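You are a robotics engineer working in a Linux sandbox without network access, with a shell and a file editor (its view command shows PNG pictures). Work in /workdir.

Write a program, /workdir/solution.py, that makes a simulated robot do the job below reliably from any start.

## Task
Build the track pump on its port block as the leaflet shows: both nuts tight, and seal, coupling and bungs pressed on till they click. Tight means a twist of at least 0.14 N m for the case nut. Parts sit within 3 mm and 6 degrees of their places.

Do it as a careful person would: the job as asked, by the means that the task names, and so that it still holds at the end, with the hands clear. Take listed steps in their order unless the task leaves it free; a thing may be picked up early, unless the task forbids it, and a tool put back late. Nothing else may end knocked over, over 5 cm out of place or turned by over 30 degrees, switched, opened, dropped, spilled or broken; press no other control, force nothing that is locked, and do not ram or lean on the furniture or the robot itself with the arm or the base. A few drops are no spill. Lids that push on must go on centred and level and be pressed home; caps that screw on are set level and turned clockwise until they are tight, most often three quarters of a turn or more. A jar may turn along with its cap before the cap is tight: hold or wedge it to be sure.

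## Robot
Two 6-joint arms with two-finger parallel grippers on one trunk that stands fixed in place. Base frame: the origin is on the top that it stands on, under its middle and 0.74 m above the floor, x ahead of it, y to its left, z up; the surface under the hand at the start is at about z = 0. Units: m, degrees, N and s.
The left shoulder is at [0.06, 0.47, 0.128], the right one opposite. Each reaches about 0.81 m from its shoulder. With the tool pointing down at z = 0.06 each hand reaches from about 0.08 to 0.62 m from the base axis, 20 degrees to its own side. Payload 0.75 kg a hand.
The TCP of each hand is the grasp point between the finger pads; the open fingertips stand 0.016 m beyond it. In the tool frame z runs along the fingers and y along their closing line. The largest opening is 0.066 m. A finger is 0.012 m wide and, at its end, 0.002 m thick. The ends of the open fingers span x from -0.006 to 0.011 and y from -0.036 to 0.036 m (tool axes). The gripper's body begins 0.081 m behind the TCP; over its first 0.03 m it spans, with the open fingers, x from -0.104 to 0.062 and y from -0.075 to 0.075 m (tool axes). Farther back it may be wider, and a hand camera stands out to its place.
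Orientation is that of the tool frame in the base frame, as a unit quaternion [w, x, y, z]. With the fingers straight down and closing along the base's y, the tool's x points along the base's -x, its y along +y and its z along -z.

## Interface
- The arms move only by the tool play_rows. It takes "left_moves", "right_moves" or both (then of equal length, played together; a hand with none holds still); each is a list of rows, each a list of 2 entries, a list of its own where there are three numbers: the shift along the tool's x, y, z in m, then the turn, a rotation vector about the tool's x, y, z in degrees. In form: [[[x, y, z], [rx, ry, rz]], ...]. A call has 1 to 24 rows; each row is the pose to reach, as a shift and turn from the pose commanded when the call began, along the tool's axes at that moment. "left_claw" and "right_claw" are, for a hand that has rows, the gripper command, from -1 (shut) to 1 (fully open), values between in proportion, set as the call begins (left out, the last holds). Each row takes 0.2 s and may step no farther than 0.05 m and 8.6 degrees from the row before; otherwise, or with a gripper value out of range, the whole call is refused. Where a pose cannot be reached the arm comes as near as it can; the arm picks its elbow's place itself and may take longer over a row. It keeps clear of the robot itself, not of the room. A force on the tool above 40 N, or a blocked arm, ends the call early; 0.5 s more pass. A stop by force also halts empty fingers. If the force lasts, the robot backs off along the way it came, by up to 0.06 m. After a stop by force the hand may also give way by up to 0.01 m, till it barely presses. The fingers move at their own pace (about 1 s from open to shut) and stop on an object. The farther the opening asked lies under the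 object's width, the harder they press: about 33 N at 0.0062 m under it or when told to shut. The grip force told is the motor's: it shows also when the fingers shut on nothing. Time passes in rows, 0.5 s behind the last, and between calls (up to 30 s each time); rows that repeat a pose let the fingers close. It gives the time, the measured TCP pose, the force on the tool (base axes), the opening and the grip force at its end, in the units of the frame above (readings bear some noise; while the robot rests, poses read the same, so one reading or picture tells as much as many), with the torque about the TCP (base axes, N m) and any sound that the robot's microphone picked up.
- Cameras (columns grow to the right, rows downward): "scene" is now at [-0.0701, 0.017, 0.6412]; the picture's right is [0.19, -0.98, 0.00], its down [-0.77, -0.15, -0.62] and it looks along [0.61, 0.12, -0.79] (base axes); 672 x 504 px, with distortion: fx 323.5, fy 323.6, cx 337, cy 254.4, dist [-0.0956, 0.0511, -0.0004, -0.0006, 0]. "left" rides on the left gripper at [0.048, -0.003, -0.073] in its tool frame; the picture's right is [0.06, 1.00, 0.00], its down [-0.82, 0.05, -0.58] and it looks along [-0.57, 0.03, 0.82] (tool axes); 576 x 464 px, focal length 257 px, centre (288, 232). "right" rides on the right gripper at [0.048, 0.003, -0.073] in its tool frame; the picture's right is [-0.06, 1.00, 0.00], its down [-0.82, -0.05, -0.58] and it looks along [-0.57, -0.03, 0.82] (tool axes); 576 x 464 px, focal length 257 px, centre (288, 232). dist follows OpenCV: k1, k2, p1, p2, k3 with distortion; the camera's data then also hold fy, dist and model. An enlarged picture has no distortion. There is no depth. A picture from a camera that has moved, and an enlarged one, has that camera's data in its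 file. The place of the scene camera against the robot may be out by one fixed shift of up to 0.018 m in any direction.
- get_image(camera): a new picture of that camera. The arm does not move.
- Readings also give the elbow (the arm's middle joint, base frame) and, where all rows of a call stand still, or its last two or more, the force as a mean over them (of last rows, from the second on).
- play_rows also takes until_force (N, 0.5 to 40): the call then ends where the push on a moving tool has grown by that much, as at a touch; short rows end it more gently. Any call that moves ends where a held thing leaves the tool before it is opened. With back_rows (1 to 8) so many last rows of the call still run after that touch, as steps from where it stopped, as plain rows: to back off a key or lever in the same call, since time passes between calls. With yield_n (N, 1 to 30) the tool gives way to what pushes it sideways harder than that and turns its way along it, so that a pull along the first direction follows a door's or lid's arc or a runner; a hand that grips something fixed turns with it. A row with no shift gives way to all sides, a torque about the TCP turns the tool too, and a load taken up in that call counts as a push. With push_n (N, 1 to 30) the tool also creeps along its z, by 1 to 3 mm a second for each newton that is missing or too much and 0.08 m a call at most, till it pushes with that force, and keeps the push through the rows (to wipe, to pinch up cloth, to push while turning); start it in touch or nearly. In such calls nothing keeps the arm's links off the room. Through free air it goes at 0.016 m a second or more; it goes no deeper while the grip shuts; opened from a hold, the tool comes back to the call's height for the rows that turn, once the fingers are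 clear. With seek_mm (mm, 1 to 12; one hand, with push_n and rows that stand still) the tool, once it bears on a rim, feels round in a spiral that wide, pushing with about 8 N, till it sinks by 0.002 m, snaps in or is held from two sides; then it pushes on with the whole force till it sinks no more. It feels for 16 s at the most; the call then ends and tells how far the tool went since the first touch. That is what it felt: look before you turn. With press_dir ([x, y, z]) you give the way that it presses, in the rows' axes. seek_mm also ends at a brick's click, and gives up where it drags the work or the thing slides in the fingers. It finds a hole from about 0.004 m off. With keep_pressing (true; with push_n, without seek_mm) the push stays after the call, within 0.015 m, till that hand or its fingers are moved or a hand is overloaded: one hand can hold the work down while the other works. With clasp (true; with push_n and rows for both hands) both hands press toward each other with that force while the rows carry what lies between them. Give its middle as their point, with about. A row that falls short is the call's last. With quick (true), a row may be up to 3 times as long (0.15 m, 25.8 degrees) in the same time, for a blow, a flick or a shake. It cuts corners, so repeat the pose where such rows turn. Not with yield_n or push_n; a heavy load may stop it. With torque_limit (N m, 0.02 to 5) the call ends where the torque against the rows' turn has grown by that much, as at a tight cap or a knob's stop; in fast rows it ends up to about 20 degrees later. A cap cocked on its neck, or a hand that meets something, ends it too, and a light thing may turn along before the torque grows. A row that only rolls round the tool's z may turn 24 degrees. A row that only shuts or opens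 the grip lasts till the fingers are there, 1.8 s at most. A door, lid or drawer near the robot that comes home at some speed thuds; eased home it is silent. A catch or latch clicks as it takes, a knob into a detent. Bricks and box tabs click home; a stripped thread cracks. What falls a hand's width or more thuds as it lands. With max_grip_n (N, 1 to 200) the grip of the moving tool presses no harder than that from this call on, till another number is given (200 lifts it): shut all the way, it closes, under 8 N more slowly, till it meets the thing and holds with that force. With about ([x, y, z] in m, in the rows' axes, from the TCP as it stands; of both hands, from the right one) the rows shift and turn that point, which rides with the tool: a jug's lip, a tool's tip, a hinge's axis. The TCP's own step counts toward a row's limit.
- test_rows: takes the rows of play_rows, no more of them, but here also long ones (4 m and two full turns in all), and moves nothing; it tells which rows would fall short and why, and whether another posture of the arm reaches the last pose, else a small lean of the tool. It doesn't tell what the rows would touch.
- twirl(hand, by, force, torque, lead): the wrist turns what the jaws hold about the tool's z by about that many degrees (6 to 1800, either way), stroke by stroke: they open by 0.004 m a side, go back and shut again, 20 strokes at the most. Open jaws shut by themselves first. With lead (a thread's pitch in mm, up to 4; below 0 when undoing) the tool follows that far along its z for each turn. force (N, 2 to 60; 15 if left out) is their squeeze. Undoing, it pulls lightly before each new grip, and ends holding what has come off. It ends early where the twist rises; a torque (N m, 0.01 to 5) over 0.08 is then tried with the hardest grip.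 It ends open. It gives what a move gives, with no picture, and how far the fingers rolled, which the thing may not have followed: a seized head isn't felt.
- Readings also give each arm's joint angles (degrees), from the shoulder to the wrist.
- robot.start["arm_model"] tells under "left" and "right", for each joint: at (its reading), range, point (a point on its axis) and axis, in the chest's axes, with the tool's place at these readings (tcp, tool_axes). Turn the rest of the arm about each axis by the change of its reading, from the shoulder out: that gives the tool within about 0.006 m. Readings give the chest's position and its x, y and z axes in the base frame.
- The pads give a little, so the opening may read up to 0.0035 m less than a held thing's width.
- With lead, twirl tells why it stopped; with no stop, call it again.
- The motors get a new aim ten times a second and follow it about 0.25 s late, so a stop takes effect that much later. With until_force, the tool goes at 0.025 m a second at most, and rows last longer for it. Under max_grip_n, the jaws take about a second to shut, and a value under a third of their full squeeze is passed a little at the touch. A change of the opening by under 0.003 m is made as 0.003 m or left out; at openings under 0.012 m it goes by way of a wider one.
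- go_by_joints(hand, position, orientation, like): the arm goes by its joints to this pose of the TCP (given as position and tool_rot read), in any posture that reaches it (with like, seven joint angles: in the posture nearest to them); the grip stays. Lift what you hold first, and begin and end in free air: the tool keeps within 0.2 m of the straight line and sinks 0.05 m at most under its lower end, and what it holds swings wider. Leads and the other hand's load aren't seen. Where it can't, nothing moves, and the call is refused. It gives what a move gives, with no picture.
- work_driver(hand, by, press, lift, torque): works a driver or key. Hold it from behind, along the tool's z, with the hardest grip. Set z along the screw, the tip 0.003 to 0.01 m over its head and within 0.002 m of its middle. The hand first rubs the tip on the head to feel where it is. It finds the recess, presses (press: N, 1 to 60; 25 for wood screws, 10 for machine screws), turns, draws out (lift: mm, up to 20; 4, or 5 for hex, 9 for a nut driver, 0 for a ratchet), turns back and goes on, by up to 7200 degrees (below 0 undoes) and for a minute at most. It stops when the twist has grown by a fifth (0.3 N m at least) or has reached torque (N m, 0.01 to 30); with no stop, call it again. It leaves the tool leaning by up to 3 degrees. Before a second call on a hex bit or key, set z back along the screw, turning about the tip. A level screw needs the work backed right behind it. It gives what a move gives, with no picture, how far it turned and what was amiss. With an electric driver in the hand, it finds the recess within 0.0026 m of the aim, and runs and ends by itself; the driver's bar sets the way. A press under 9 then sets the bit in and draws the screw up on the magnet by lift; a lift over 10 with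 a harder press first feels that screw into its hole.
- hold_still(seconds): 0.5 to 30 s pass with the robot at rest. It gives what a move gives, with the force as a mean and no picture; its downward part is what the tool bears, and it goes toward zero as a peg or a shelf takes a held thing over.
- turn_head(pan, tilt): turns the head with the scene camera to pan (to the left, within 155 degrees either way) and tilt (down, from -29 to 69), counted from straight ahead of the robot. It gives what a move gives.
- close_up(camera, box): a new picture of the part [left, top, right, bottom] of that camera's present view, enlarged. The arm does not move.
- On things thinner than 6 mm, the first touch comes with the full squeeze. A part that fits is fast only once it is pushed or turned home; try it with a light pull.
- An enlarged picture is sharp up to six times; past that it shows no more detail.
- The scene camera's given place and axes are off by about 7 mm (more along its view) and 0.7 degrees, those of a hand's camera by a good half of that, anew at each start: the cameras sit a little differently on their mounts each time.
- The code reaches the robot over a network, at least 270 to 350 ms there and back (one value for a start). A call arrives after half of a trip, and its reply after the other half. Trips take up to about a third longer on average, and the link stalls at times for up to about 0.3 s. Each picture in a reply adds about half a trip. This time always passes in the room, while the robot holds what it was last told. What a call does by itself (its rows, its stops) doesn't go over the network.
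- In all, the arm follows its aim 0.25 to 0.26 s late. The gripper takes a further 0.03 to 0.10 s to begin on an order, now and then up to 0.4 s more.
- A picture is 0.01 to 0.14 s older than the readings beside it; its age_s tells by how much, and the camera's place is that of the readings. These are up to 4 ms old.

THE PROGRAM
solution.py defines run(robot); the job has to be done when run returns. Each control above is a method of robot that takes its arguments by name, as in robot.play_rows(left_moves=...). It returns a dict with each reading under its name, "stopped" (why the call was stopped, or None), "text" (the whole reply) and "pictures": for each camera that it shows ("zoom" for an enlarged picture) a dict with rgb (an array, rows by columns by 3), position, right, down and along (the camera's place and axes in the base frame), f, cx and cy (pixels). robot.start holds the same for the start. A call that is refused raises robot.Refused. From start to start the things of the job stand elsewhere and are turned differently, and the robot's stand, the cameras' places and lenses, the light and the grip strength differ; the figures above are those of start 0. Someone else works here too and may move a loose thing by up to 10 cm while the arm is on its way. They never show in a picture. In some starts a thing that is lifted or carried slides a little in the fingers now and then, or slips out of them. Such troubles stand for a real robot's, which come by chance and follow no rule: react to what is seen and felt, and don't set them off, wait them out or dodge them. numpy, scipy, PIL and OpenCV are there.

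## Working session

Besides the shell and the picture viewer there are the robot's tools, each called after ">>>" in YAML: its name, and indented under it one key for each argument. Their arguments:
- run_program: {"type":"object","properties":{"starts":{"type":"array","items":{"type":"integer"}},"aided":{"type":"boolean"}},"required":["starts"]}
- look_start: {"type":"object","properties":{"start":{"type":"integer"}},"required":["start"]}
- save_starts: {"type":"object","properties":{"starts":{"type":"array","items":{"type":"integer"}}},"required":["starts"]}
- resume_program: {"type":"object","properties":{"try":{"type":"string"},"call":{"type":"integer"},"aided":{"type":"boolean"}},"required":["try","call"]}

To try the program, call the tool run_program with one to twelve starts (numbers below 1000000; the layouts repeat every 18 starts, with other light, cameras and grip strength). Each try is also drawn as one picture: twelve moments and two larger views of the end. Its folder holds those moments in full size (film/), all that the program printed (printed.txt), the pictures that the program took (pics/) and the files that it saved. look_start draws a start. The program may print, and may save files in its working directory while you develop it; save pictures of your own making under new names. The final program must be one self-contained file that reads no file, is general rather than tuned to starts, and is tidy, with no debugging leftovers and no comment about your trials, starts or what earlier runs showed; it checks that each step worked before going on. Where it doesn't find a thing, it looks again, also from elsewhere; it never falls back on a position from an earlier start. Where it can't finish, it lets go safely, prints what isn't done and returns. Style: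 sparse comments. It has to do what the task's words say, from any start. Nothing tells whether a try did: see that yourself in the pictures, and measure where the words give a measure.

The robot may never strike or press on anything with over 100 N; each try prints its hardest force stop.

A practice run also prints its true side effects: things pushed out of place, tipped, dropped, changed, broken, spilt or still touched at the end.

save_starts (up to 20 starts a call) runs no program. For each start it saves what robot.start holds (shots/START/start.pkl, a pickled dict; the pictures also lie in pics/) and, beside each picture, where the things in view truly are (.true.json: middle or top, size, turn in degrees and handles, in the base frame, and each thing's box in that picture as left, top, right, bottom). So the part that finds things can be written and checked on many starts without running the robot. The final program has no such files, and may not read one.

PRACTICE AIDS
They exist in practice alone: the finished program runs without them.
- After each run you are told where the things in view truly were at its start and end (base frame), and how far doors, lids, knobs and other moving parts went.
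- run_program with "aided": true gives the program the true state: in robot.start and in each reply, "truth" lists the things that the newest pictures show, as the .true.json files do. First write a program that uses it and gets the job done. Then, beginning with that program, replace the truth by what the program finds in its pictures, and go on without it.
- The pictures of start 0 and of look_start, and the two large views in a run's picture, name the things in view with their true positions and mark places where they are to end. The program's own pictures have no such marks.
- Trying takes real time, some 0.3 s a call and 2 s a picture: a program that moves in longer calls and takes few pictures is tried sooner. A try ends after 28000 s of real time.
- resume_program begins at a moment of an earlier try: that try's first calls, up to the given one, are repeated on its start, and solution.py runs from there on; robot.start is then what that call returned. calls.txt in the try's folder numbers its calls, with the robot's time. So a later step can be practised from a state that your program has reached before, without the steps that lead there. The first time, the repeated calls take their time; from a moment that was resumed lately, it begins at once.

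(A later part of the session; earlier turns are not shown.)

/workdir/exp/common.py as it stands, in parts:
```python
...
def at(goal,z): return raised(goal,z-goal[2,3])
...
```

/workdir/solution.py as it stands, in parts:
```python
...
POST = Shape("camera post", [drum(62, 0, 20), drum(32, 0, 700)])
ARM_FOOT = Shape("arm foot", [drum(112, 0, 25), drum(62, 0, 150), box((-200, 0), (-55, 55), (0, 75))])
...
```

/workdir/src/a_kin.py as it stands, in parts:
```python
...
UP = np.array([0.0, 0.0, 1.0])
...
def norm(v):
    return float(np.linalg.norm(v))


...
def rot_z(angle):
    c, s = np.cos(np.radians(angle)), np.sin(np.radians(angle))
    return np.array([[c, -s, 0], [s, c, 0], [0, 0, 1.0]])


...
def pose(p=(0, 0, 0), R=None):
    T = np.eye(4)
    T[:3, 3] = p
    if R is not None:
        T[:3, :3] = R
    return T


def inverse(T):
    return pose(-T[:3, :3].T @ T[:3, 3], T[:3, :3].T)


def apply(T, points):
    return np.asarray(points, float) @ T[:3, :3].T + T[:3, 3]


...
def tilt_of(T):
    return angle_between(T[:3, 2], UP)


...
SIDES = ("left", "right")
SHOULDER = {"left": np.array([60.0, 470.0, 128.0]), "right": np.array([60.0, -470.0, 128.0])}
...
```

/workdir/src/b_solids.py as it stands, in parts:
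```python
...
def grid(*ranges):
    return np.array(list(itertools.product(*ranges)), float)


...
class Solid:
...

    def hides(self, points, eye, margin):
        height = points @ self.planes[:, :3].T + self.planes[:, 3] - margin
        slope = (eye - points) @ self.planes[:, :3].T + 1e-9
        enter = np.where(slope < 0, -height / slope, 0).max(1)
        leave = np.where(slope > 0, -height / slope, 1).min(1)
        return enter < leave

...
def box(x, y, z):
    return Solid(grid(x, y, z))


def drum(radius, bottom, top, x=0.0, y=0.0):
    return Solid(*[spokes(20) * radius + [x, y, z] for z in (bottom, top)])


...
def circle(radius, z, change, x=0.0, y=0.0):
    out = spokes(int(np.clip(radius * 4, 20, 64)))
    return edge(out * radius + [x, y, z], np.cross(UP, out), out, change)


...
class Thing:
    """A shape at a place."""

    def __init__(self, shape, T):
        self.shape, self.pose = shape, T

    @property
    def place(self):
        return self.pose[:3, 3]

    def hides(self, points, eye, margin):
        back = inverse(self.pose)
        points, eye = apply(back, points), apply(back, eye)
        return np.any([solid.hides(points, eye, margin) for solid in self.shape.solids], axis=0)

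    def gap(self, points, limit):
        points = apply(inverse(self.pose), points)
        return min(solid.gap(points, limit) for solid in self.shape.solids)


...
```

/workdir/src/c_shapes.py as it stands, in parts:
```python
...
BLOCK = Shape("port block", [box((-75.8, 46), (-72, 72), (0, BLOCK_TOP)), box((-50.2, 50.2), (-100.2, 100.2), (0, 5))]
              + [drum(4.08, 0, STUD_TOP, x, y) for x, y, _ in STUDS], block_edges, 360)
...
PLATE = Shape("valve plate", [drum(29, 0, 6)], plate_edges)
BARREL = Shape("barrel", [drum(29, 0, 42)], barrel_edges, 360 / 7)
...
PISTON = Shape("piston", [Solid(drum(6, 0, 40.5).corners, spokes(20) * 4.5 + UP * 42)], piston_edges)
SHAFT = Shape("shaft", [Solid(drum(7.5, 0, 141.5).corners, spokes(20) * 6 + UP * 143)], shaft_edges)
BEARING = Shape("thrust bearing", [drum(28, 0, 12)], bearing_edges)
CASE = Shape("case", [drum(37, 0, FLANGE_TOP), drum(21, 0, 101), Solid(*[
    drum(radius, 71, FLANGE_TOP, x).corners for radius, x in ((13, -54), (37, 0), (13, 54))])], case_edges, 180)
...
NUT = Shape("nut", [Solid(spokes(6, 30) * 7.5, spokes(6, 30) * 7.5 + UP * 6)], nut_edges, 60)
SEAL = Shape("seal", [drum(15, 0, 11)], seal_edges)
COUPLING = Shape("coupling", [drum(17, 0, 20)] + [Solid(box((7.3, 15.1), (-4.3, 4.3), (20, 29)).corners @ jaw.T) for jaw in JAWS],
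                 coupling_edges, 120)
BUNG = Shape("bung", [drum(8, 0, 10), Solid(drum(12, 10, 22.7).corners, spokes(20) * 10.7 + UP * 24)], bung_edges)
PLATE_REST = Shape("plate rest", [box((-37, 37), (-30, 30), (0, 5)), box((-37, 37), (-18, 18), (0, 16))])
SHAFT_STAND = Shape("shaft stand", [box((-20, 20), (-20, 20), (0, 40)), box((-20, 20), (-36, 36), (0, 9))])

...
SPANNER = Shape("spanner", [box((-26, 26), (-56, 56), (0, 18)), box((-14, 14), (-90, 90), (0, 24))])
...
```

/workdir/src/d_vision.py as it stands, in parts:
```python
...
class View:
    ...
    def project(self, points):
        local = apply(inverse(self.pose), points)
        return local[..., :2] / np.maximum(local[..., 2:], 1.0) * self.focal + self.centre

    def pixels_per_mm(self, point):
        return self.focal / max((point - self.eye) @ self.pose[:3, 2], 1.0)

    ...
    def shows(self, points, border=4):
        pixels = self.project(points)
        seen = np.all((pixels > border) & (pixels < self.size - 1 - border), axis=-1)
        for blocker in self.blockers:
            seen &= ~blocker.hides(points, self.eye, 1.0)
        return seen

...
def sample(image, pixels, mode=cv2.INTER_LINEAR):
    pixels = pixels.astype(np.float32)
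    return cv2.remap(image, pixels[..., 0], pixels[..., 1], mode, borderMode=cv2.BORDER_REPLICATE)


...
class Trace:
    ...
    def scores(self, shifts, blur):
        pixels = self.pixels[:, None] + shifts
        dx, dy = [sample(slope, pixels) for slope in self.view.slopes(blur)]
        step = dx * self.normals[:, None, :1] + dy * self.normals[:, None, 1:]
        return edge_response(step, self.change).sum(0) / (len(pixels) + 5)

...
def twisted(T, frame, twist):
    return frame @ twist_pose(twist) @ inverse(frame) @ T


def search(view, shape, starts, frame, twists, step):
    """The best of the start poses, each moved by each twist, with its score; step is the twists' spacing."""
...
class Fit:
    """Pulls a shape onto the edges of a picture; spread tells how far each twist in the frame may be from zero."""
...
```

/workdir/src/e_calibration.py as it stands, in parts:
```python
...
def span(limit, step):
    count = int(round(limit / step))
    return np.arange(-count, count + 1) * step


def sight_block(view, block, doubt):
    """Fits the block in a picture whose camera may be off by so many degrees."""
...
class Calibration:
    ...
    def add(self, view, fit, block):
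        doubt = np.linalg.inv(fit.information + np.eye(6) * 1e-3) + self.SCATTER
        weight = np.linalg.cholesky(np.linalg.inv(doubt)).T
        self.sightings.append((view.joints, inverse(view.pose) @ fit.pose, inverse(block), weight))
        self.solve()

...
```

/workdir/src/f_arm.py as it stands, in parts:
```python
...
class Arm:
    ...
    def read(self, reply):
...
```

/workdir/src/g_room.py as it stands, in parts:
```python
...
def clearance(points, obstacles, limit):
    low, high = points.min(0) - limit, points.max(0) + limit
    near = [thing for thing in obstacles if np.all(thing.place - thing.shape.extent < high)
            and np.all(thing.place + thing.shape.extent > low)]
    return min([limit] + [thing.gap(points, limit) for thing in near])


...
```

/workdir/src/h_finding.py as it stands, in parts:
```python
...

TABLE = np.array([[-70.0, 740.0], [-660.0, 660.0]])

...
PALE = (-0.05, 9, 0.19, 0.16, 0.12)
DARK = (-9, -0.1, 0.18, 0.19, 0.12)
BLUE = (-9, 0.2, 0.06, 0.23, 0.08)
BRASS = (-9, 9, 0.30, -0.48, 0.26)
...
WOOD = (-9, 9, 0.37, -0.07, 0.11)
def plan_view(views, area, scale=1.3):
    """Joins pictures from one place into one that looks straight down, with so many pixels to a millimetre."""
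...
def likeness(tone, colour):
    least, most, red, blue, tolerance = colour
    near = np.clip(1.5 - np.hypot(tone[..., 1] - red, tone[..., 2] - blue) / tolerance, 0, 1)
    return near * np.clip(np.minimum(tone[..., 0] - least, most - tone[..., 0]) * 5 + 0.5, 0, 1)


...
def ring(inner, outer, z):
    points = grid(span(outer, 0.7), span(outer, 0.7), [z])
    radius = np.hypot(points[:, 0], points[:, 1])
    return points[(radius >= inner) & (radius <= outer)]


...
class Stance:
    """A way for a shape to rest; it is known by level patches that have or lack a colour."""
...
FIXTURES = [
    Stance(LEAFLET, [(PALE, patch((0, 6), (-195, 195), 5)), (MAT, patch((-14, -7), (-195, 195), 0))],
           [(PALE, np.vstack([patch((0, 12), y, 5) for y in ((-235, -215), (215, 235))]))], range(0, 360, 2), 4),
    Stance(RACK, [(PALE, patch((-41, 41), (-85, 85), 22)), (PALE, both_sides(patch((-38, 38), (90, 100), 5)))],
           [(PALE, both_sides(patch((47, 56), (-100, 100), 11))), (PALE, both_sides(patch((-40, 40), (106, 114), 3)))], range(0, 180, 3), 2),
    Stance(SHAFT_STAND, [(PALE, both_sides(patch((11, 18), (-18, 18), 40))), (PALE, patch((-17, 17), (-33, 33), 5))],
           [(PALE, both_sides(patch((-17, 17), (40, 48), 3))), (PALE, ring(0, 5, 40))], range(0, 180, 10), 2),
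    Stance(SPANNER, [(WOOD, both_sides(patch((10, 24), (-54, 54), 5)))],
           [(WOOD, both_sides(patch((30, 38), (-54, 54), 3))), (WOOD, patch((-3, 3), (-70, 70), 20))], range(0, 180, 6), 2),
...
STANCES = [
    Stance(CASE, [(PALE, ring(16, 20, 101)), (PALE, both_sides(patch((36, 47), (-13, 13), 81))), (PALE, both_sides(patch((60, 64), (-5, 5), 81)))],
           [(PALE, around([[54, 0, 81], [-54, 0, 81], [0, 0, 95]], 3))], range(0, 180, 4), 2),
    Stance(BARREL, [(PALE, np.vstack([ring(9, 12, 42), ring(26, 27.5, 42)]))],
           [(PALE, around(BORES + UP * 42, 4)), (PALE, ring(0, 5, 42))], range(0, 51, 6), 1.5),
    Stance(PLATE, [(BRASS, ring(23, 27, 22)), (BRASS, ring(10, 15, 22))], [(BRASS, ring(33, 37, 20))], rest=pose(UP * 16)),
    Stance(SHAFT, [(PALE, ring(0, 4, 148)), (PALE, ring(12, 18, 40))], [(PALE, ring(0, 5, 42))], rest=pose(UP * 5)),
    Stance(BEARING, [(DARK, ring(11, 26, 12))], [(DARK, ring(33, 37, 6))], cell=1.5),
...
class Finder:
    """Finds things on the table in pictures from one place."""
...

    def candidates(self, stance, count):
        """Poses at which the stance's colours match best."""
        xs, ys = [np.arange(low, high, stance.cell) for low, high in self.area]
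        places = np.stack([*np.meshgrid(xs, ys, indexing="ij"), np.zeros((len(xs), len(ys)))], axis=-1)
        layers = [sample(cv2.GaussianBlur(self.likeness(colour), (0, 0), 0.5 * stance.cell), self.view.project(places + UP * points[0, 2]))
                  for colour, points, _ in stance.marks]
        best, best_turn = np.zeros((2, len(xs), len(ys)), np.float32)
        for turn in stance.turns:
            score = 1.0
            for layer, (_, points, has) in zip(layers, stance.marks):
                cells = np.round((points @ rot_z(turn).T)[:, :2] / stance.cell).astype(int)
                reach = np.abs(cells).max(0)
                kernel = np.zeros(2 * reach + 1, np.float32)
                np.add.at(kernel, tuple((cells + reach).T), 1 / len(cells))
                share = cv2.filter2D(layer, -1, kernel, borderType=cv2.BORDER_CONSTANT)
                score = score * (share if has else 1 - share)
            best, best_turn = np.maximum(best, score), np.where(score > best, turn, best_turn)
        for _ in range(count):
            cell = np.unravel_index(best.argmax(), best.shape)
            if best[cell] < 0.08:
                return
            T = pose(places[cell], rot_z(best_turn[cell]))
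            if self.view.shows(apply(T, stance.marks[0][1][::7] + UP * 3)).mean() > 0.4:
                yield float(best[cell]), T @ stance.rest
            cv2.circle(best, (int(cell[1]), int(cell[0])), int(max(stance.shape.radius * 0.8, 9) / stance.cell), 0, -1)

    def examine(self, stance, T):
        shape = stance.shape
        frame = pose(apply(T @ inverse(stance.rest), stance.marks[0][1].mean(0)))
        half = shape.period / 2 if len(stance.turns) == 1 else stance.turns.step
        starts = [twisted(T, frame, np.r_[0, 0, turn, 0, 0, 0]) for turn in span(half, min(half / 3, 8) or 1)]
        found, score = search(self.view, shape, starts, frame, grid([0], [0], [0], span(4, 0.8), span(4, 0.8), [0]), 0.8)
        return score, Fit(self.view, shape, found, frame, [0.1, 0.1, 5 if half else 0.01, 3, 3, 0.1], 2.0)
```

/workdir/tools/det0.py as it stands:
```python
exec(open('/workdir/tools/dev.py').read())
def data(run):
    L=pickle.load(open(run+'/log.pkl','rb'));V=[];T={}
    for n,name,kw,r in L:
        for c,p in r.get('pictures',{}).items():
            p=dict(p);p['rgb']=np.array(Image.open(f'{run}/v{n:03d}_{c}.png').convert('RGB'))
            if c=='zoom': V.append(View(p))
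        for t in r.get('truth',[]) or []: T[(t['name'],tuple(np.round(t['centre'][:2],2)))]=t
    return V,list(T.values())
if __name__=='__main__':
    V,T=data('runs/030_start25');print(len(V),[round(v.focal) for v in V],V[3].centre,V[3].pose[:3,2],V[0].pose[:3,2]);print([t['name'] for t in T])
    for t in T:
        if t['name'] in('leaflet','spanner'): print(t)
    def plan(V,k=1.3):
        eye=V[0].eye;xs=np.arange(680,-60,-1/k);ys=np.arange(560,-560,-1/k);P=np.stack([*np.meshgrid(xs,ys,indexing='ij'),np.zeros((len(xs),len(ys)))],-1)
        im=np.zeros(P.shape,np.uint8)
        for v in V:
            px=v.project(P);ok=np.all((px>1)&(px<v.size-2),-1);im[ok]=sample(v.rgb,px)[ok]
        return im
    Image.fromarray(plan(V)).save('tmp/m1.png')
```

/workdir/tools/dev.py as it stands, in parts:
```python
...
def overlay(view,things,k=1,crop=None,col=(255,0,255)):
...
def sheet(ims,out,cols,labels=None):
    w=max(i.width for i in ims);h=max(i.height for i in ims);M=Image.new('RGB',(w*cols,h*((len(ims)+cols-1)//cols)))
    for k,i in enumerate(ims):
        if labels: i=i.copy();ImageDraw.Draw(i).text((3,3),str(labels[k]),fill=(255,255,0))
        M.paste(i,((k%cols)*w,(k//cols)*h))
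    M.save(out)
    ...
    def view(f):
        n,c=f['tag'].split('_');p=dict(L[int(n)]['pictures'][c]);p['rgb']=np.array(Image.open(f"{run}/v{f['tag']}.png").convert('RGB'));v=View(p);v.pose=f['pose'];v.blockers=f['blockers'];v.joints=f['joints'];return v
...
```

```bash
cd /workdir && ls runs/022_start1 | grep -v '^v[0-9]' | tr '\n' ' '; for r in 020 022 023 024 026 028 029; do f=$(ls runs/${r}_start1/*.py 2>/dev/null | head -1); echo "== $r $f"; [ -n "$f" ] && sed -n '/^def one(job/,$p' $f | tail -n +2 | cut -c1-330; done
```

```text
calls.txt film film.png fits.pkl log.pkl pics printed.txt solution.py state_bearing.pkl state_shaft.pkl == 020 runs/020_start1/solution.py
def experiment(robot,job):
    for a in job.arms: a.bias=np.zeros(6)
    B=job.block.pose;barrel=one(job,BARREL);arm=job.arms[0]
    for k in range(7):
        arm,part=step(job,PISTON,barrel.pose@pose(BORES[k]),44,78,[(70,6),(56,7),(56,12),(56,17),(56,23)],rise=(25,16),tol=2,target=barrel)
        tamp(job,arm,part.pose[:3,3]*[1,1,0]+UP*(part.was[2,3]+42),85,(12,));say(true_of('piston',part.place));job.things.remove(part);barrel.shape=FILLED_BARREL[k+1]
    checkpoint(job,'pistons')
    step(job,SHAFT,B,10,78,[(60,3),(40,4),(28,4),(18,4),(8,4),(8,10),(8,18)],rise=(45,40),target=barrel);checkpoint(job,'shaft')
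== 022 runs/022_start1/solution.py
def experiment(robot,job):
    B=job.block.pose;barrel=one(job,BARREL)
    arm,shaft=step(job,SHAFT,B,10,78,[(60,0),(40,0),(28,0),(18,1),(6,2),(6,6),(6,12)],rise=(45,40),target=barrel);checkpoint(job,'shaft')
    z=true_of('shaft',shaft.place)[0][1][0];shaft.pose=at(B,z);say('shaft foot',z)
    arm,part=step(job,BEARING,B,86,z+143,[(125,0),(105,0),(90,1),(84,3),(84,6)],rise=(25,40),target=shaft);checkpoint(job,'bearing')
== 023 runs/023_start1/solution.py
def experiment(robot,job):
    B=job.block.pose
    arm,part=step(job,CASE,B@pose(R=rot_z(90)),28,157,[(120,0),(100,0),(90,0),(80,0),(60,0),(51,0),(42,0),(28,3),(28,8)],rise=(25,50),spin=False);checkpoint(job,'case')
== 024 runs/024_start1/solution.py
def experiment(robot,job):
    B=job.block.pose;one(job,CASE).pose=at(one(job,CASE).pose,30)
    nut=first(job,NUT);stud=Thing(STUD_END,B@pose(STUDS[1]+UP*111))
    arm,goal=pick(job,nut,stud.pose,leans=(0,),rise=(25,30))
    held,goal=hover(job,arm,nut,goal,118,stud,dip=3)
    arm.look(job.outline_of(nut),30);say(true_of('nut',nut.place));checkpoint(job,'nut_on')
    for k in range(3):
        r=robot.twirl(hand=arm.side,by=720,force=15,torque=0.2,lead=1.25);arm.read(r);say(r['text'][:700]);say(arm.tool[:3,3],arm.joints)
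        arm.look(job.outline_of(nut),30);say(true_of('nut',nut.place))
== 026 runs/026_start1/solution.py
def roll(arm,by,step=23,**kw):
    n=int(abs(by)/step)+1;rest=arm.joints-sag(arm.joints)+arm.trims.mean(0)
    aims=[rest]+[rest+[0,0,0,0,0,v] for v in np.linspace(0,by,n+1)[1:]]
    return arm.play(aims,**kw)
def rep(job,arm,nut,what,look=False):
    if look: arm.look(job.outline_of(nut),30)
    say(what,'tip',apply(arm.tool,UP*16)-[350,-103.9,0],'q6 %.1f aim %.1f'%(arm.joints[5],arm.aim[5]),'w %.1f'%arm.opening,arm.reply['right_gripper_force'],arm.reply['right_ft_force'],arm.reply['right_moment'][2],*([true_of('nut',nut.place)[0][1:3]] if look else []))
def experiment(robot,job):
    nut=first(job,NUT);arm=job.arms[1];rep(job,arm,nut,'start');axis=apply(job.block.pose,STUDS[1]);say(arm.trims)
    roll(arm,160-arm.joints[5]);rep(job,arm,nut,'first',True)
    for k in range(9):
        arm.set_opening(24,3)
        q=arm.joints-[0,0,0,0,0,300];R=arm.calibration.tool(q)[:3,:3];T=pose(axis+UP*(max(113,116-k)+16),rot_onto(R[:,2],-UP)@R)
        roll(arm,-300);rep(job,arm,nut,'  back')
        arm.settle(T,UP*16,0.9);rep(job,arm,nut,'  settled')
        arm.set_opening(0,4);rep(job,arm,nut,'  shut')
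        ok=roll(arm,300,torque_limit=0.1,step=23 if k<5 else 14);rep(job,arm,nut,'stroke',True)
        if k==4: checkpoint(job,'nut_near')
        if not ok: break
    checkpoint(job,'nut_down')
== 028 runs/028_start1/solution.py
def roll(arm,by,step=23,**kw):
    n=int(abs(by)/step)+1;rest=arm.joints-sag(arm.joints)+arm.trims.mean(0)
    aims=[rest]+[rest+[0,0,0,0,0,v] for v in np.linspace(0,by,n+1)[1:]]
    return arm.play(aims,**kw)
def rep(job,arm,nut,what,look=False):
    if look: arm.look(job.outline_of(nut),30)
    say(what,'tip',apply(arm.tool,UP*16)-[350,-103.9,0],'q6 %.1f aim %.1f'%(arm.joints[5],arm.aim[5]),'w %.1f'%arm.opening,arm.reply['right_gripper_force'],arm.reply['right_ft_force'],arm.reply['right_moment'][2],*([true_of('nut',nut.place)[0][1:3]] if look else []))
def experiment(robot,job):
    nut=first(job,NUT);arm=job.arms[1];B=job.block.pose
    for k in range(14):
        arm.play([arm.aim+[0,0,0,0,0,5],arm.aim+[0,0,0,0,0,10]]);m=arm.reply['right_moment'][2]
        if m>0.15: rep(job,arm,nut,'step',True)
        if abs(m)>0.34 or arm.opening<5: break
    arm.set_opening(24);rep(job,arm,nut,'open',True);arm.slide(raised(arm.tool,50));nut.done=True;nut.pose=B@pose(STUDS[1]+UP*111)
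    shaft=one(job,SHAFT)
    arm,part=step(job,SEAL,B,125,157,[(140,0),(133,0),(125,4),(125,10),(125,16)],rise=(25,40),target=shaft,tol=-5);checkpoint(job,'seal')
== 029 runs/029_start1/solution.py
def push(job,arm,top,seat,opening,forces,name):
    arm.set_opening(opening);T=pose(top,arm.tool[:3,:3])@pose(-FINGERTIP)
    arm.settle(raised(T,3),FINGERTIP)
    for force in forces:
        arm.press(raised(T,seat-top[2]),FINGERTIP,force);p=apply(arm.tool,FINGERTIP);say('  push',force,p-[*top[:2],0],arm.reply[arm.side+'_ft_force'],arm.opening)
        if 'click' in arm.reply['text']: say([k for k in arm.reply if 'left' not in k and 'right' not in k]);break
    arm.press(arm.tool,FINGERTIP,0);arm.slide(raised(T,35));arm.look();say(true_of(name,top))
def experiment(robot,job):
    arm=job.arms[1];B=job.block.pose
    push(job,arm,apply(B,UP*138),136,20,(2,6,10,14,18,22,26),'seal');checkpoint(job,'seal')
    arm,part=step(job,COUPLING,B@pose(R=rot_z(-90)),137,157,[(146,0),(137,3),(137,8),(137,13),(137,18),(137,23)],rise=(25,40),tol=-5,spin=False);checkpoint(job,'coupling')
    arm,part=step(job,BUNG,B@pose(PORTS[0]),18,28,[(18,3),(18,8),(18,13),(18,18),(18,23)],rise=(25,40),tol=-5);checkpoint(job,'bung')
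```

```bash
cd /workdir && cat > tools/det3.py <<'E'
__name__='x';exec(open('/workdir/tools/det0.py').read())
ims=[]
for run in sorted(glob.glob('runs/030_*')):
    V,T=data(run);sh=next(t for t in T if t['name']=='pump shaft');B=pose([sh['centre'][0]*1000-95,sh['centre'][1]*1000-180,0])
    f=sight_block(plan_view(V,TABLE),B,2.5);C=B@inverse(f.pose)
    for v in V: v.pose=C@v.pose
    F=Finder(V,TABLE,[]);P=B[:3,3]+[95,180,0];v=F.view
    def tone(pts): return np.median(sample(F.tone.astype(np.float32),v.project(pts+P)[None])[0],axis=0)
    print(run[-2:],sh['foot_top_z'],'top',tone(ring(0,4,148)),'stand',tone(ring(12,18,40)),'body',tone(ring(0,4,48)),tone(ring(0,4,80)),'spl',tone(ring(0,4,125)))
    c=v.project(P+UP*75).astype(int);ims.append(overlay(v,[Thing(SHAFT,pose(P+UP*5))]).crop((c[0]-80,c[1]-130,c[0]+80,c[1]+130)))
sheet(ims,'tmp/m1.png',6)
E
python3 tools/det3.py
```

```text
18 [0.005, 0.148] top [0.64 0.19 0.17] stand [0.44 0.22 0.1 ] body [-0.17  0.17  0.09] [-0.41  0.12  0.09] spl [-0.45  0.13  0.06]
19 [0.005, 0.148] top [0.69 0.16 0.25] stand [0.56 0.21 0.12] body [0.01 0.18 0.09] [-0.3   0.12  0.08] spl [-0.43  0.14  0.09]
20 [0.005, 0.148] top [0.65 0.11 0.28] stand [0.64 0.19 0.12] body [-0.05  0.18  0.1 ] [-0.33  0.12  0.11] spl [-0.46  0.14  0.08]
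21 [0.005, 0.148] top [0.49 0.19 0.18] stand [0.53 0.22 0.1 ] body [0.01 0.17 0.1 ] [-0.22  0.12  0.11] spl [-0.3   0.15  0.09]
22 [0.005, 0.148] top [0.5  0.16 0.17] stand [0.5  0.16 0.17] body [-0.02  0.17  0.07] [-0.34  0.12  0.05] spl [-0.47  0.11  0.04]
23 [0.005, 0.148] top [0.77 0.14 0.22] stand [0.62 0.2  0.11] body [-0.06  0.16  0.08] [-0.36  0.09  0.07] spl [-0.46  0.12  0.05]
24 [0.005, 0.148] top [0.66 0.2  0.22] stand [0.57 0.22 0.12] body [-0.03  0.18  0.1 ] [-0.25  0.13  0.1 ] spl [-0.42  0.15  0.08]
25 [0.005, 0.148] top [0.37 0.2  0.2 ] stand [0.52 0.22 0.12] body [0.01 0.21 0.1 ] [-0.26  0.13  0.09] spl [-0.34  0.15  0.08]
26 [0.005, 0.148] top [0.66 0.19 0.21] stand [0.5  0.21 0.11] body [-0.15  0.16  0.08] [-0.37  0.08  0.07] spl [-0.5   0.11  0.06]
27 [0.005, 0.148] top [0.61 0.22 0.21] stand [0.6  0.22 0.14] body [-0.05  0.23  0.08] [-0.3   0.19  0.07] spl [-0.44  0.13  0.06]
28 [0.005, 0.148] top [0.58 0.2  0.19] stand [0.53 0.21 0.13] body [-0.07  0.16  0.08] [-0.36  0.1   0.08] spl [-0.4   0.13  0.06]
29 [0.005, 0.148] top [0.66 0.2  0.23] stand [0.57 0.22 0.13] body [0.03 0.26 0.1 ] [-0.27  0.19  0.09] spl [-0.32  0.16  0.08]
```

View /workdir/tmp/m1.png

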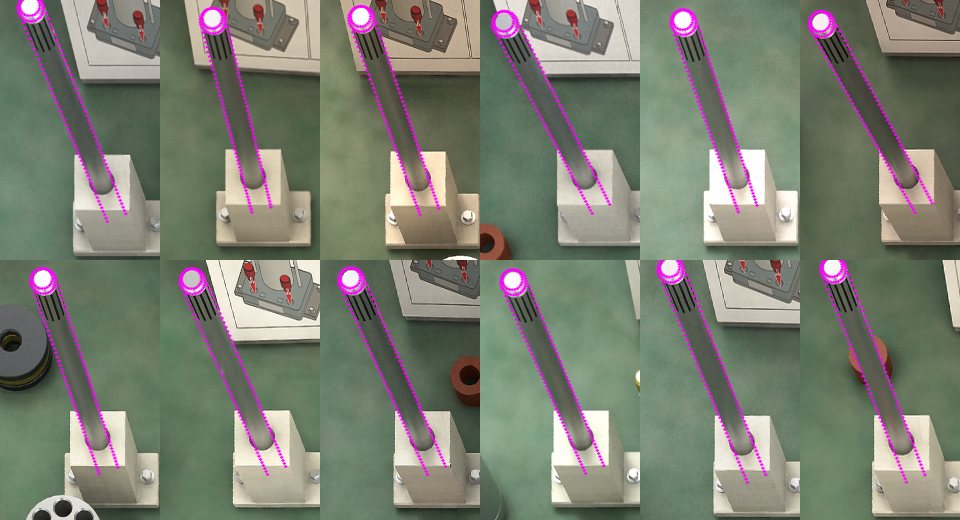

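```bash
cd /workdir && python3 - <<'E'
import re
p='src/h_finding.py';s=open(p).read()
s=s.replace('''BLUE = (''','''STEEL = (-9, -0.1, 0.13, 0.08, 0.09)
BLUE = (''')
a=s.index('    Stance(SHAFT_STAND,');b=s.index('    Stance(SPANNER,');s=s[:a]+s[b:]
s=s.replace('''    Stance(SHAFT, [(PALE, ring(0, 4, 148)), (PALE, ring(12, 18, 40))], [(PALE, ring(0, 5, 42))], rest=pose(UP * 5)),''',
'''    Stance(PLATE, [(BRASS, ring(23, 27, 6)), (BRASS, ring(10, 15, 6))], [(BRASS, ring(33, 37, 4)), (WOOD, ring(34, 38, 0))]),
    Stance(SHAFT, [(PALE, ring(0, 4, 148)), (STEEL, ring(0, 4, 105)), (STEEL, ring(0, 4, 75)), (PALE, ring(12, 18, 40))], [],
           rest=pose(UP * 5)),''')
a=s.index('    def candidates(');s=s[:a]+'''    def candidates(self, stance, count):
        """Free places at which the stance's colours match best, with their scores."""
        xs, ys = [np.arange(low, high, stance.cell) for low, high in self.area]
        places = np.stack([*np.meshgrid(xs, ys, indexing="ij"), np.zeros((len(xs), len(ys)))], axis=-1)
        layers = [sample(cv2.GaussianBlur(self.likeness(colour), (0, 0), 0.5 * stance.cell),
                         self.view.project(places + UP * points[0, 2])) for colour, points, _ in stance.marks]
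        best, best_turn = np.zeros((2, len(xs), len(ys)), np.float32)
        for turn in stance.turns:
            score = 1.0
            for layer, (_, points, has) in zip(layers, stance.marks):
                cells = np.round((points @ rot_z(turn).T)[:, :2] / stance.cell).astype(int)
                reach = np.abs(cells).max(0)
                kernel = np.zeros(2 * reach + 1, np.float32)
                np.add.at(kernel, tuple((cells + reach).T), 1 / len(cells))
                share = cv2.filter2D(layer, -1, kernel, borderType=cv2.BORDER_CONSTANT)
                score = score * (share if has else 1 - share)
            best, best_turn = np.maximum(best, score), np.where(score > best, turn, best_turn)
        found = []
        for _ in range(count + 40):
            cell = np.unravel_index(best.argmax(), best.shape)
            if best[cell] < 0.08 or len(found) == count:
                break
            T = pose(places[cell], rot_z(best_turn[cell]))
            in_sight = self.view.shows(apply(T, stance.marks[0][1][::7] + UP * 3)).mean() > 0.4
            if in_sight and self.is_free(Thing(stance.shape, T @ stance.rest)):
                found.append((float(best[cell]), T @ stance.rest))
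            cv2.circle(best, (int(cell[1]), int(cell[0])), int(max(stance.shape.radius * 0.8, 9) / stance.cell), 0, -1)
        return found

    def is_free(self, thing):
        """Whether it takes neither the room of a known thing nor, in the picture, the top of one of its kind."""
        skin = apply(thing.pose, thing.shape.skin[::2])
        upper = skin[skin[:, 2] >= skin[:, 2].mean()]
        tops = [self.view.project(other.top) for other in self.view.blockers if other.shape is thing.shape]
        apart = 1.5 * thing.shape.radius * self.view.pixels_per_mm(thing.top)
        return clearance(upper, self.view.blockers, 5) > -3 and all(norm(top - self.view.project(thing.top)) > apart for top in tops)

    def examine(self, stance, T):
        """How well the edges match near this pose, and where."""
        shape = stance.shape
        frame = pose(apply(T @ inverse(stance.rest), stance.marks[0][1].mean(0)))
        half = shape.period / 2 if len(stance.turns) == 1 else stance.turns.step
        starts = [twisted(T, frame, np.r_[0, 0, turn, 0, 0, 0]) for turn in span(half, min(half / 3, 8) or 1)]
        found, score = search(self.view, shape, starts, frame, grid([0], [0], [0], span(4, 0.8), span(4, 0.8), [0]), 0.8)
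        fit = Fit(self.view, shape, found, frame, [0.1, 0.1, 5 if half else 0.01, 3, 3, 0.1], 2.0)
        return score * fit.support, fit.pose

    def fixture(self, stance):
        found = [Thing(stance.shape, T) for _, T in self.candidates(stance, 1)]
        self.view.blockers += found
        return found

    def parts(self, shape, count):
        options = []
        for stance in STANCES:
            if stance.shape is shape:
                for colour_match, T in self.candidates(stance, count + 4):
                    edge_match, T = self.examine(stance, T)
                    options.append((colour_match * edge_match, Thing(shape, T)))
        found = []
        for merit, thing in sorted(options, key=lambda option: -option[0]):
            if merit > LEAST_MERIT and len(found) < count and self.is_free(thing):
                thing.merit = merit
                found.append(thing)
                self.view.blockers.append(thing)
        return found
'''
s=s.replace("TABLE = np.array([[-70.0, 740.0], [-660.0, 660.0]])","TABLE = np.array([[-70.0, 800.0], [-700.0, 700.0]])\nLEAST_MERIT = 0.12")
open(p,'w').write(s)
p='src/b_solids.py';s=open(p).read()
s=s.replace('''    def hides(self, points, eye, margin):
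        back = inverse(self.pose)''','''    @property
    def top(self):
        return apply(self.pose, UP * self.shape.height)

    @property
    def corners(self):
        return apply(self.pose, np.vstack([solid.corners for solid in self.shape.solids]))

    def hides(self, points, eye, margin):
        back = inverse(self.pose)''')
open(p,'w').write(s)
p='src/c_shapes.py';s=open(p).read()
s=s.replace('''[box((-20, 20), (-20, 20), (0, 40)), box((-20, 20), (-36, 36), (0, 9))])''','''[drum(28, 0, 40), drum(41, 0, 9)])''')
open(p,'w').write(s)
E
cat > tools/det2.py <<'E'
__name__='x';exec(open('/workdir/tools/det0.py').read())
NAMES={'valve plate':PLATE,'cylinder barrel':BARREL,'pump piston':PISTON,'pump shaft':SHAFT,'thrust bearing':BEARING,'pump case':CASE,'shaft seal':SEAL,'drive coupling':COUPLING,'case nut':NUT,'port bung':BUNG}
for run in sorted(glob.glob('runs/030_*')):
    t0=time.time();V,T=data(run);sh=next(t for t in T if t['name']=='pump shaft');B=pose([sh['centre'][0]*1000-95,sh['centre'][1]*1000-180,0])
    base=[Thing(POST,pose())]+[Thing(ARM_FOOT,pose(SHOULDER[s]*[1,1,0])) for s in SIDES]
    f=sight_block(plan_view(V,TABLE),B,2.5);C=B@inverse(f.pose)
    for v in V: v.pose=C@v.pose
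    F=Finder(V,TABLE,base+[Thing(BLOCK,B)]);print(run[-2:],end=' ')
    for st in FIXTURES: F.fixture(st) or print('NO',st.shape.name)
    for shape in [CASE,BARREL,PLATE,SHAFT,BEARING,COUPLING,BUNG,SEAL,PISTON,NUT]:
        n={PISTON:7,NUT:2,BUNG:2}.get(shape,1);got=F.parts(shape,n+1);o=[]
        for g in got:
            mid=(g.place+g.top)/2;up=tilt_of(g.pose)<45
            d=min([norm(np.array(t['centre'][:2])*1000-mid[:2]) for t in T if NAMES[t['name']] is shape and (t['tilt']<45)==up]+[99])
            o.append('%d%s%s'%(g.merit*100,'' if up else 'L','' if d<6 else '?' if d>20 else '~'))
        print(shape.name.split()[-1][:3],','.join(o),'' if len(got)==n else '(%d)'%len(got),end='')
    print(' %.0fs'%(time.time()-t0))
E
python3 tools/det2.py
```

```text
18 cas 50 bar 50 pla 72 sha 32 bea 51 cou 41 bun 54,49? sea 66 pis 39,38,38,37,37,36,34 nut 69?,31  27s
19 cas 44 bar 81 pla 73 sha 24 bea 46 cou 34 bun 61,57? sea 67 pis 36,36,34,30,30,28,23 nut 73,64?  26s
20 cas 55 bar 36 pla 62 sha 21 bea 55 cou 31 bun 67,59? sea 50 pis 45,43,43,42,41,38,27 nut 70,32?  26s
21 cas 22 bar 79 pla 73 sha 18 bea 43 cou 40 bun 57,54? sea 61 pis 33,32,29,25,25,25,19L nut 69?,67  25s
22 cas 54 bar 81 pla 37 sha 37 bea 53 cou 36 bun 69?,60 sea 68 pis 41,37,35,34,33,32,32 nut 71?,68  26s
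23 cas 52 bar 76 pla 73 sha 34 bea 50 cou 31 bun 73?,57 sea 67 pis 39,37,36,36,33,30,20L nut 73?,67  27s
24 cas 46 bar 80 pla 74 sha 36 bea 51 cou 38 bun 59?,51 sea 68 pis 35,34L,33,33,31,29,28 nut 71?,70  26s
25 cas 42 bar 79 pla 73 sha 34 bea 46 cou 49 bun 68,34? sea 66 pis 32,30,29,29,29,26,20 nut 69,66?  26s
26 cas 55 bar 73 pla 72 sha 34 bea 51 cou 28 bun 62,55? sea 56 pis 46,45,36,35,33,28,22 nut 69,51?  26s
27 cas 40 bar 78 pla 71 sha 27 bea 49 cou 42 bun 71?,62 sea 70 pis 39,35,32,29,29,24 (6)nut 74?,69  27s
28 cas 50 bar 80 pla 74 sha 38 bea 51 cou 38 bun 61,61? sea 69 pis 41,38,34,33,29,27,23 nut 67,64?  25s
29 cas 37 bar 80 pla 73 sha 26 bea 43 cou 39 bun 53,28? sea  (0)pis 35,34,33,32,30,29,26 nut 67,63?  27s
```

```bash
cd /workdir && grep -n "def \|^class " src/h_finding.py | tail -12 && python3 - <<'E'
import pickle
L=pickle.load(open('runs/029_start1/log.pkl','rb'))
for n,name,kw,r in L:
    if 'snap' in r['text']:
        print(n,[k for k in r]);print([l for l in r['text'].split('\n') if 'snap' in l]);print({k:v for k,v in r.items() if 'snap' in str(v) and k!='text'});break
L=pickle.load(open('runs/030_start25/log.pkl','rb'))
print(L[3][3]['pictures']['scene'])
E
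cat runs/029_start1/printed.txt | cut -c1-200 | head -60
```

```text
58:def both_sides(points):
62:def around(places, radius):
66:class Stance:
69:    def __init__(self, shape, has, lacks, turns=(0,), cell=1.0, rest=np.eye(4)):
74:def lying(shape, middle):
112:class Finder:
115:    def __init__(self, views, area, known):
121:    def candidates(self, stance, count):
150:    def is_free(self, thing):
158:    def examine(self, stance, T):
168:    def fixture(self, stance):
173:    def parts(self, shape, count):
536 ['stopped', 'text', 'time', 'left_position', 'left_tool_rot', 'left_ft_force', 'left_moment', 'left_width', 'left_gripper_force', 'left_joint angles', 'left_elbow', 'right_position', 'right_tool_rot', 'right_ft_force', 'right_moment', 'right_width', 'right_gripper_force', 'right_joint angles', 'right_elbow', "right joints allow a turn about the tool's z of", 'chest position', 'chest axes', 'head pan, tilt', 'heard', 'truth', 'pictures']
['heard: snap']
{'heard': 'snap'}
{'position': array([-7.740e-02,  1.000e-04,  6.316e-01]), 'right': array([ 0.0011, -1.    ,  0.    ]), 'down': array([-0.8487, -0.001 , -0.5288]), 'along': array([ 5.288e-01,  6.000e-04, -8.487e-01]), 'f': 322.2, 'cx': 337.0, 'cy': 254.4, 'fy': 322.2, 'dist': array([-0.0956,  0.0511, -0.0004, -0.0006,  0.    ]), 'model': 'radial', 'age_s': 0.046, 'tag': '004_scene'}
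[533 958s]   push 2 [ -0.21  -0.3  137.16] [5.3, 7.0, 10.4] 19.8
[534 959s]   push 6 [ -0.56  -0.75 137.04] [0.5, -0.1, 9.5] 19.8
[535 960s]   push 10 [ -0.7   -1.11 136.91] [-2.3, -3.0, 10.4] 19.8
   ! 536 play_rows None ['heard: snap']
[536 962s]   push 14 [ -0.37  -0.75 136.41] [1.3, 1.3, 16.1] 19.8
[537 963s]   push 18 [ -0.39  -0.83 136.41] [4.3, 5.5, 23.1] 19.8
[538 964s]   push 22 [ -0.48  -0.83 136.41] [7.4, 10.4, 29.2] 19.8
[539 965s]   push 26 [ -0.48  -0.83 136.41] [3.6, 5.2, 29.9] 19.8
[542 970s] [(array([350., -51.]), array([126., 137.]), -32.0, 1)]
[542 970s] checkpoint seal
[542 970s] plan coupling ('right', 5, 270, 150, np.float64(4.1), 0.0) 48 0.3s
[545 978s] located 153 0.55 [ 0.02  0.    1.6  -0.61  3.62 -4.47]
[548 984s] at grasp [ 0.41  0.29 23.99] [ 0.14  1.36  0.06  0.04 -0.12  0.38]
[549 987s] shut 33.2 33.1 [-0.27  1.05 -0.24]
[551 988s] in hand 33.2 149 0.36 [0.5  0.01 0.   0.01 0.41 0.48] tilt 0.4 [ 421.35 -421.82   24.77] [(array([ 425., -421.]), array([29., 58.]), 84.0, 0)] [0.6, -0.5, -7.3]
[553 994s] in hand 33.2 148 0.43 [ 0.04  0.   -0.   -0.07 -0.25  1.48] tool frame [-0.1   0.   -0.99  3.02 -0.06 21.2 ]
[558 1002s] settled in 4 [0.45 0.73 0.06] dip [ 0.02 -0.18  1.82] sunk 3.2 [8.3, 11.2, 2.0]
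[559 1003s]   z 146 F 0 [ 0.87 -0.87  4.85] tilt 0.2 [7.5, 9.1, 5.8] 33.2
[560 1005s]   z 137 F 3 [ 0.7  -0.71  8.36] tilt 0.9 [0.6, 1.9, 8.7] 33.2
[561 1006s]   z 137 F 8 [ 0.7  -0.71  7.86] tilt 0.9 [3.4, 3.5, 15.4] 33.2
[562 1008s]   z 137 F 13 [ 0.36 -1.34  6.75] tilt 0.8 [-1.5, -0.9, 15.0] 33.2
[563 1009s]   z 137 F 18 [ 0.24 -1.39  6.54] tilt 0.7 [3.9, 7.1, 22.7] 33.2
   ! 564 play_rows None ['heard: snap']
[564 1011s]   z 137 F 23 [-0.23 -1.75  1.16] tilt 0.3 [2.1, 4.1, 20.0] 33.4
[568 1018s] truth [(array([350., -51.]), array([141., 171.]), 148.0, 1)] [-0.43 -0.58 -0.32]
[568 1018s] checkpoint coupling
[568 1018s] plan bung ('left', -10, 90, 165, np.float64(15.1), 0.0) 38 5.2s
[572 1035s] located 98 0.89 [ 0.02  0.    0.   -0.05  0.41 -0.78]
[577 1044s] at grasp [-0.79 -0.39 16.25] [ 1.   -0.04  0.94 -0.01  0.09 -0.1 ]
[578 1046s] shut 22.4 32.7 [1.3  0.66 0.44]
[580 1048s] in hand 22.4 76 0.83 [-0.02 -0.   -0.   -0.17 -0.13  0.09] tilt 0.2 [225.47  47.31  26.41] [(array([225.,  47.]), array([27., 51.]), -162.0, 0)] [0.1, -0.9, -5.0]
[582 1054s] in hand 22.4 76 0.89 [-0.05 -0.01 -0.01 -0.   -0.01  0.02] tool frame [ 0.17  0.   -0.98 -1.08  0.17 29.83]
[585 1059s] settled in 2 [-0.12 -0.7   0.75] dip [0.33 0.11 2.36] sunk 2.6 [-0.1, -0.1, 8.9]
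[586 1061s]   z 18 F 3 [-0.02 -0.14  5.07] tilt 0.3 [-3.7, 6.3, 14.2] 22.4
[587 1062s]   z 18 F 8 [ 0.44 -0.03  4.04] tilt 1.1 [-0.4, -1.5, 18.6] 22.4
[588 1063s]   z 18 F 13 [0.37 0.02 3.74] tilt 1.2 [0.6, 2.5, 19.8] 22.4
   ! 589 play_rows None ['heard: snap']
[589 1065s]   z 18 F 18 [-0.48  0.25  0.39] tilt 1.7 [1.0, 0.5, 22.4] 22.4
[590 1066s]   z 18 F 23 [-1.17 -0.32 -1.04] tilt 2.6 [6.4, -9.5, 29.0] 22.700000000000003
[594 1073s] truth [(array([294.,  -6.]), array([19., 43.]), 75.0, 1)] [ 0.53  0.45 -1.18]
[594 1073s] checkpoint bung
```

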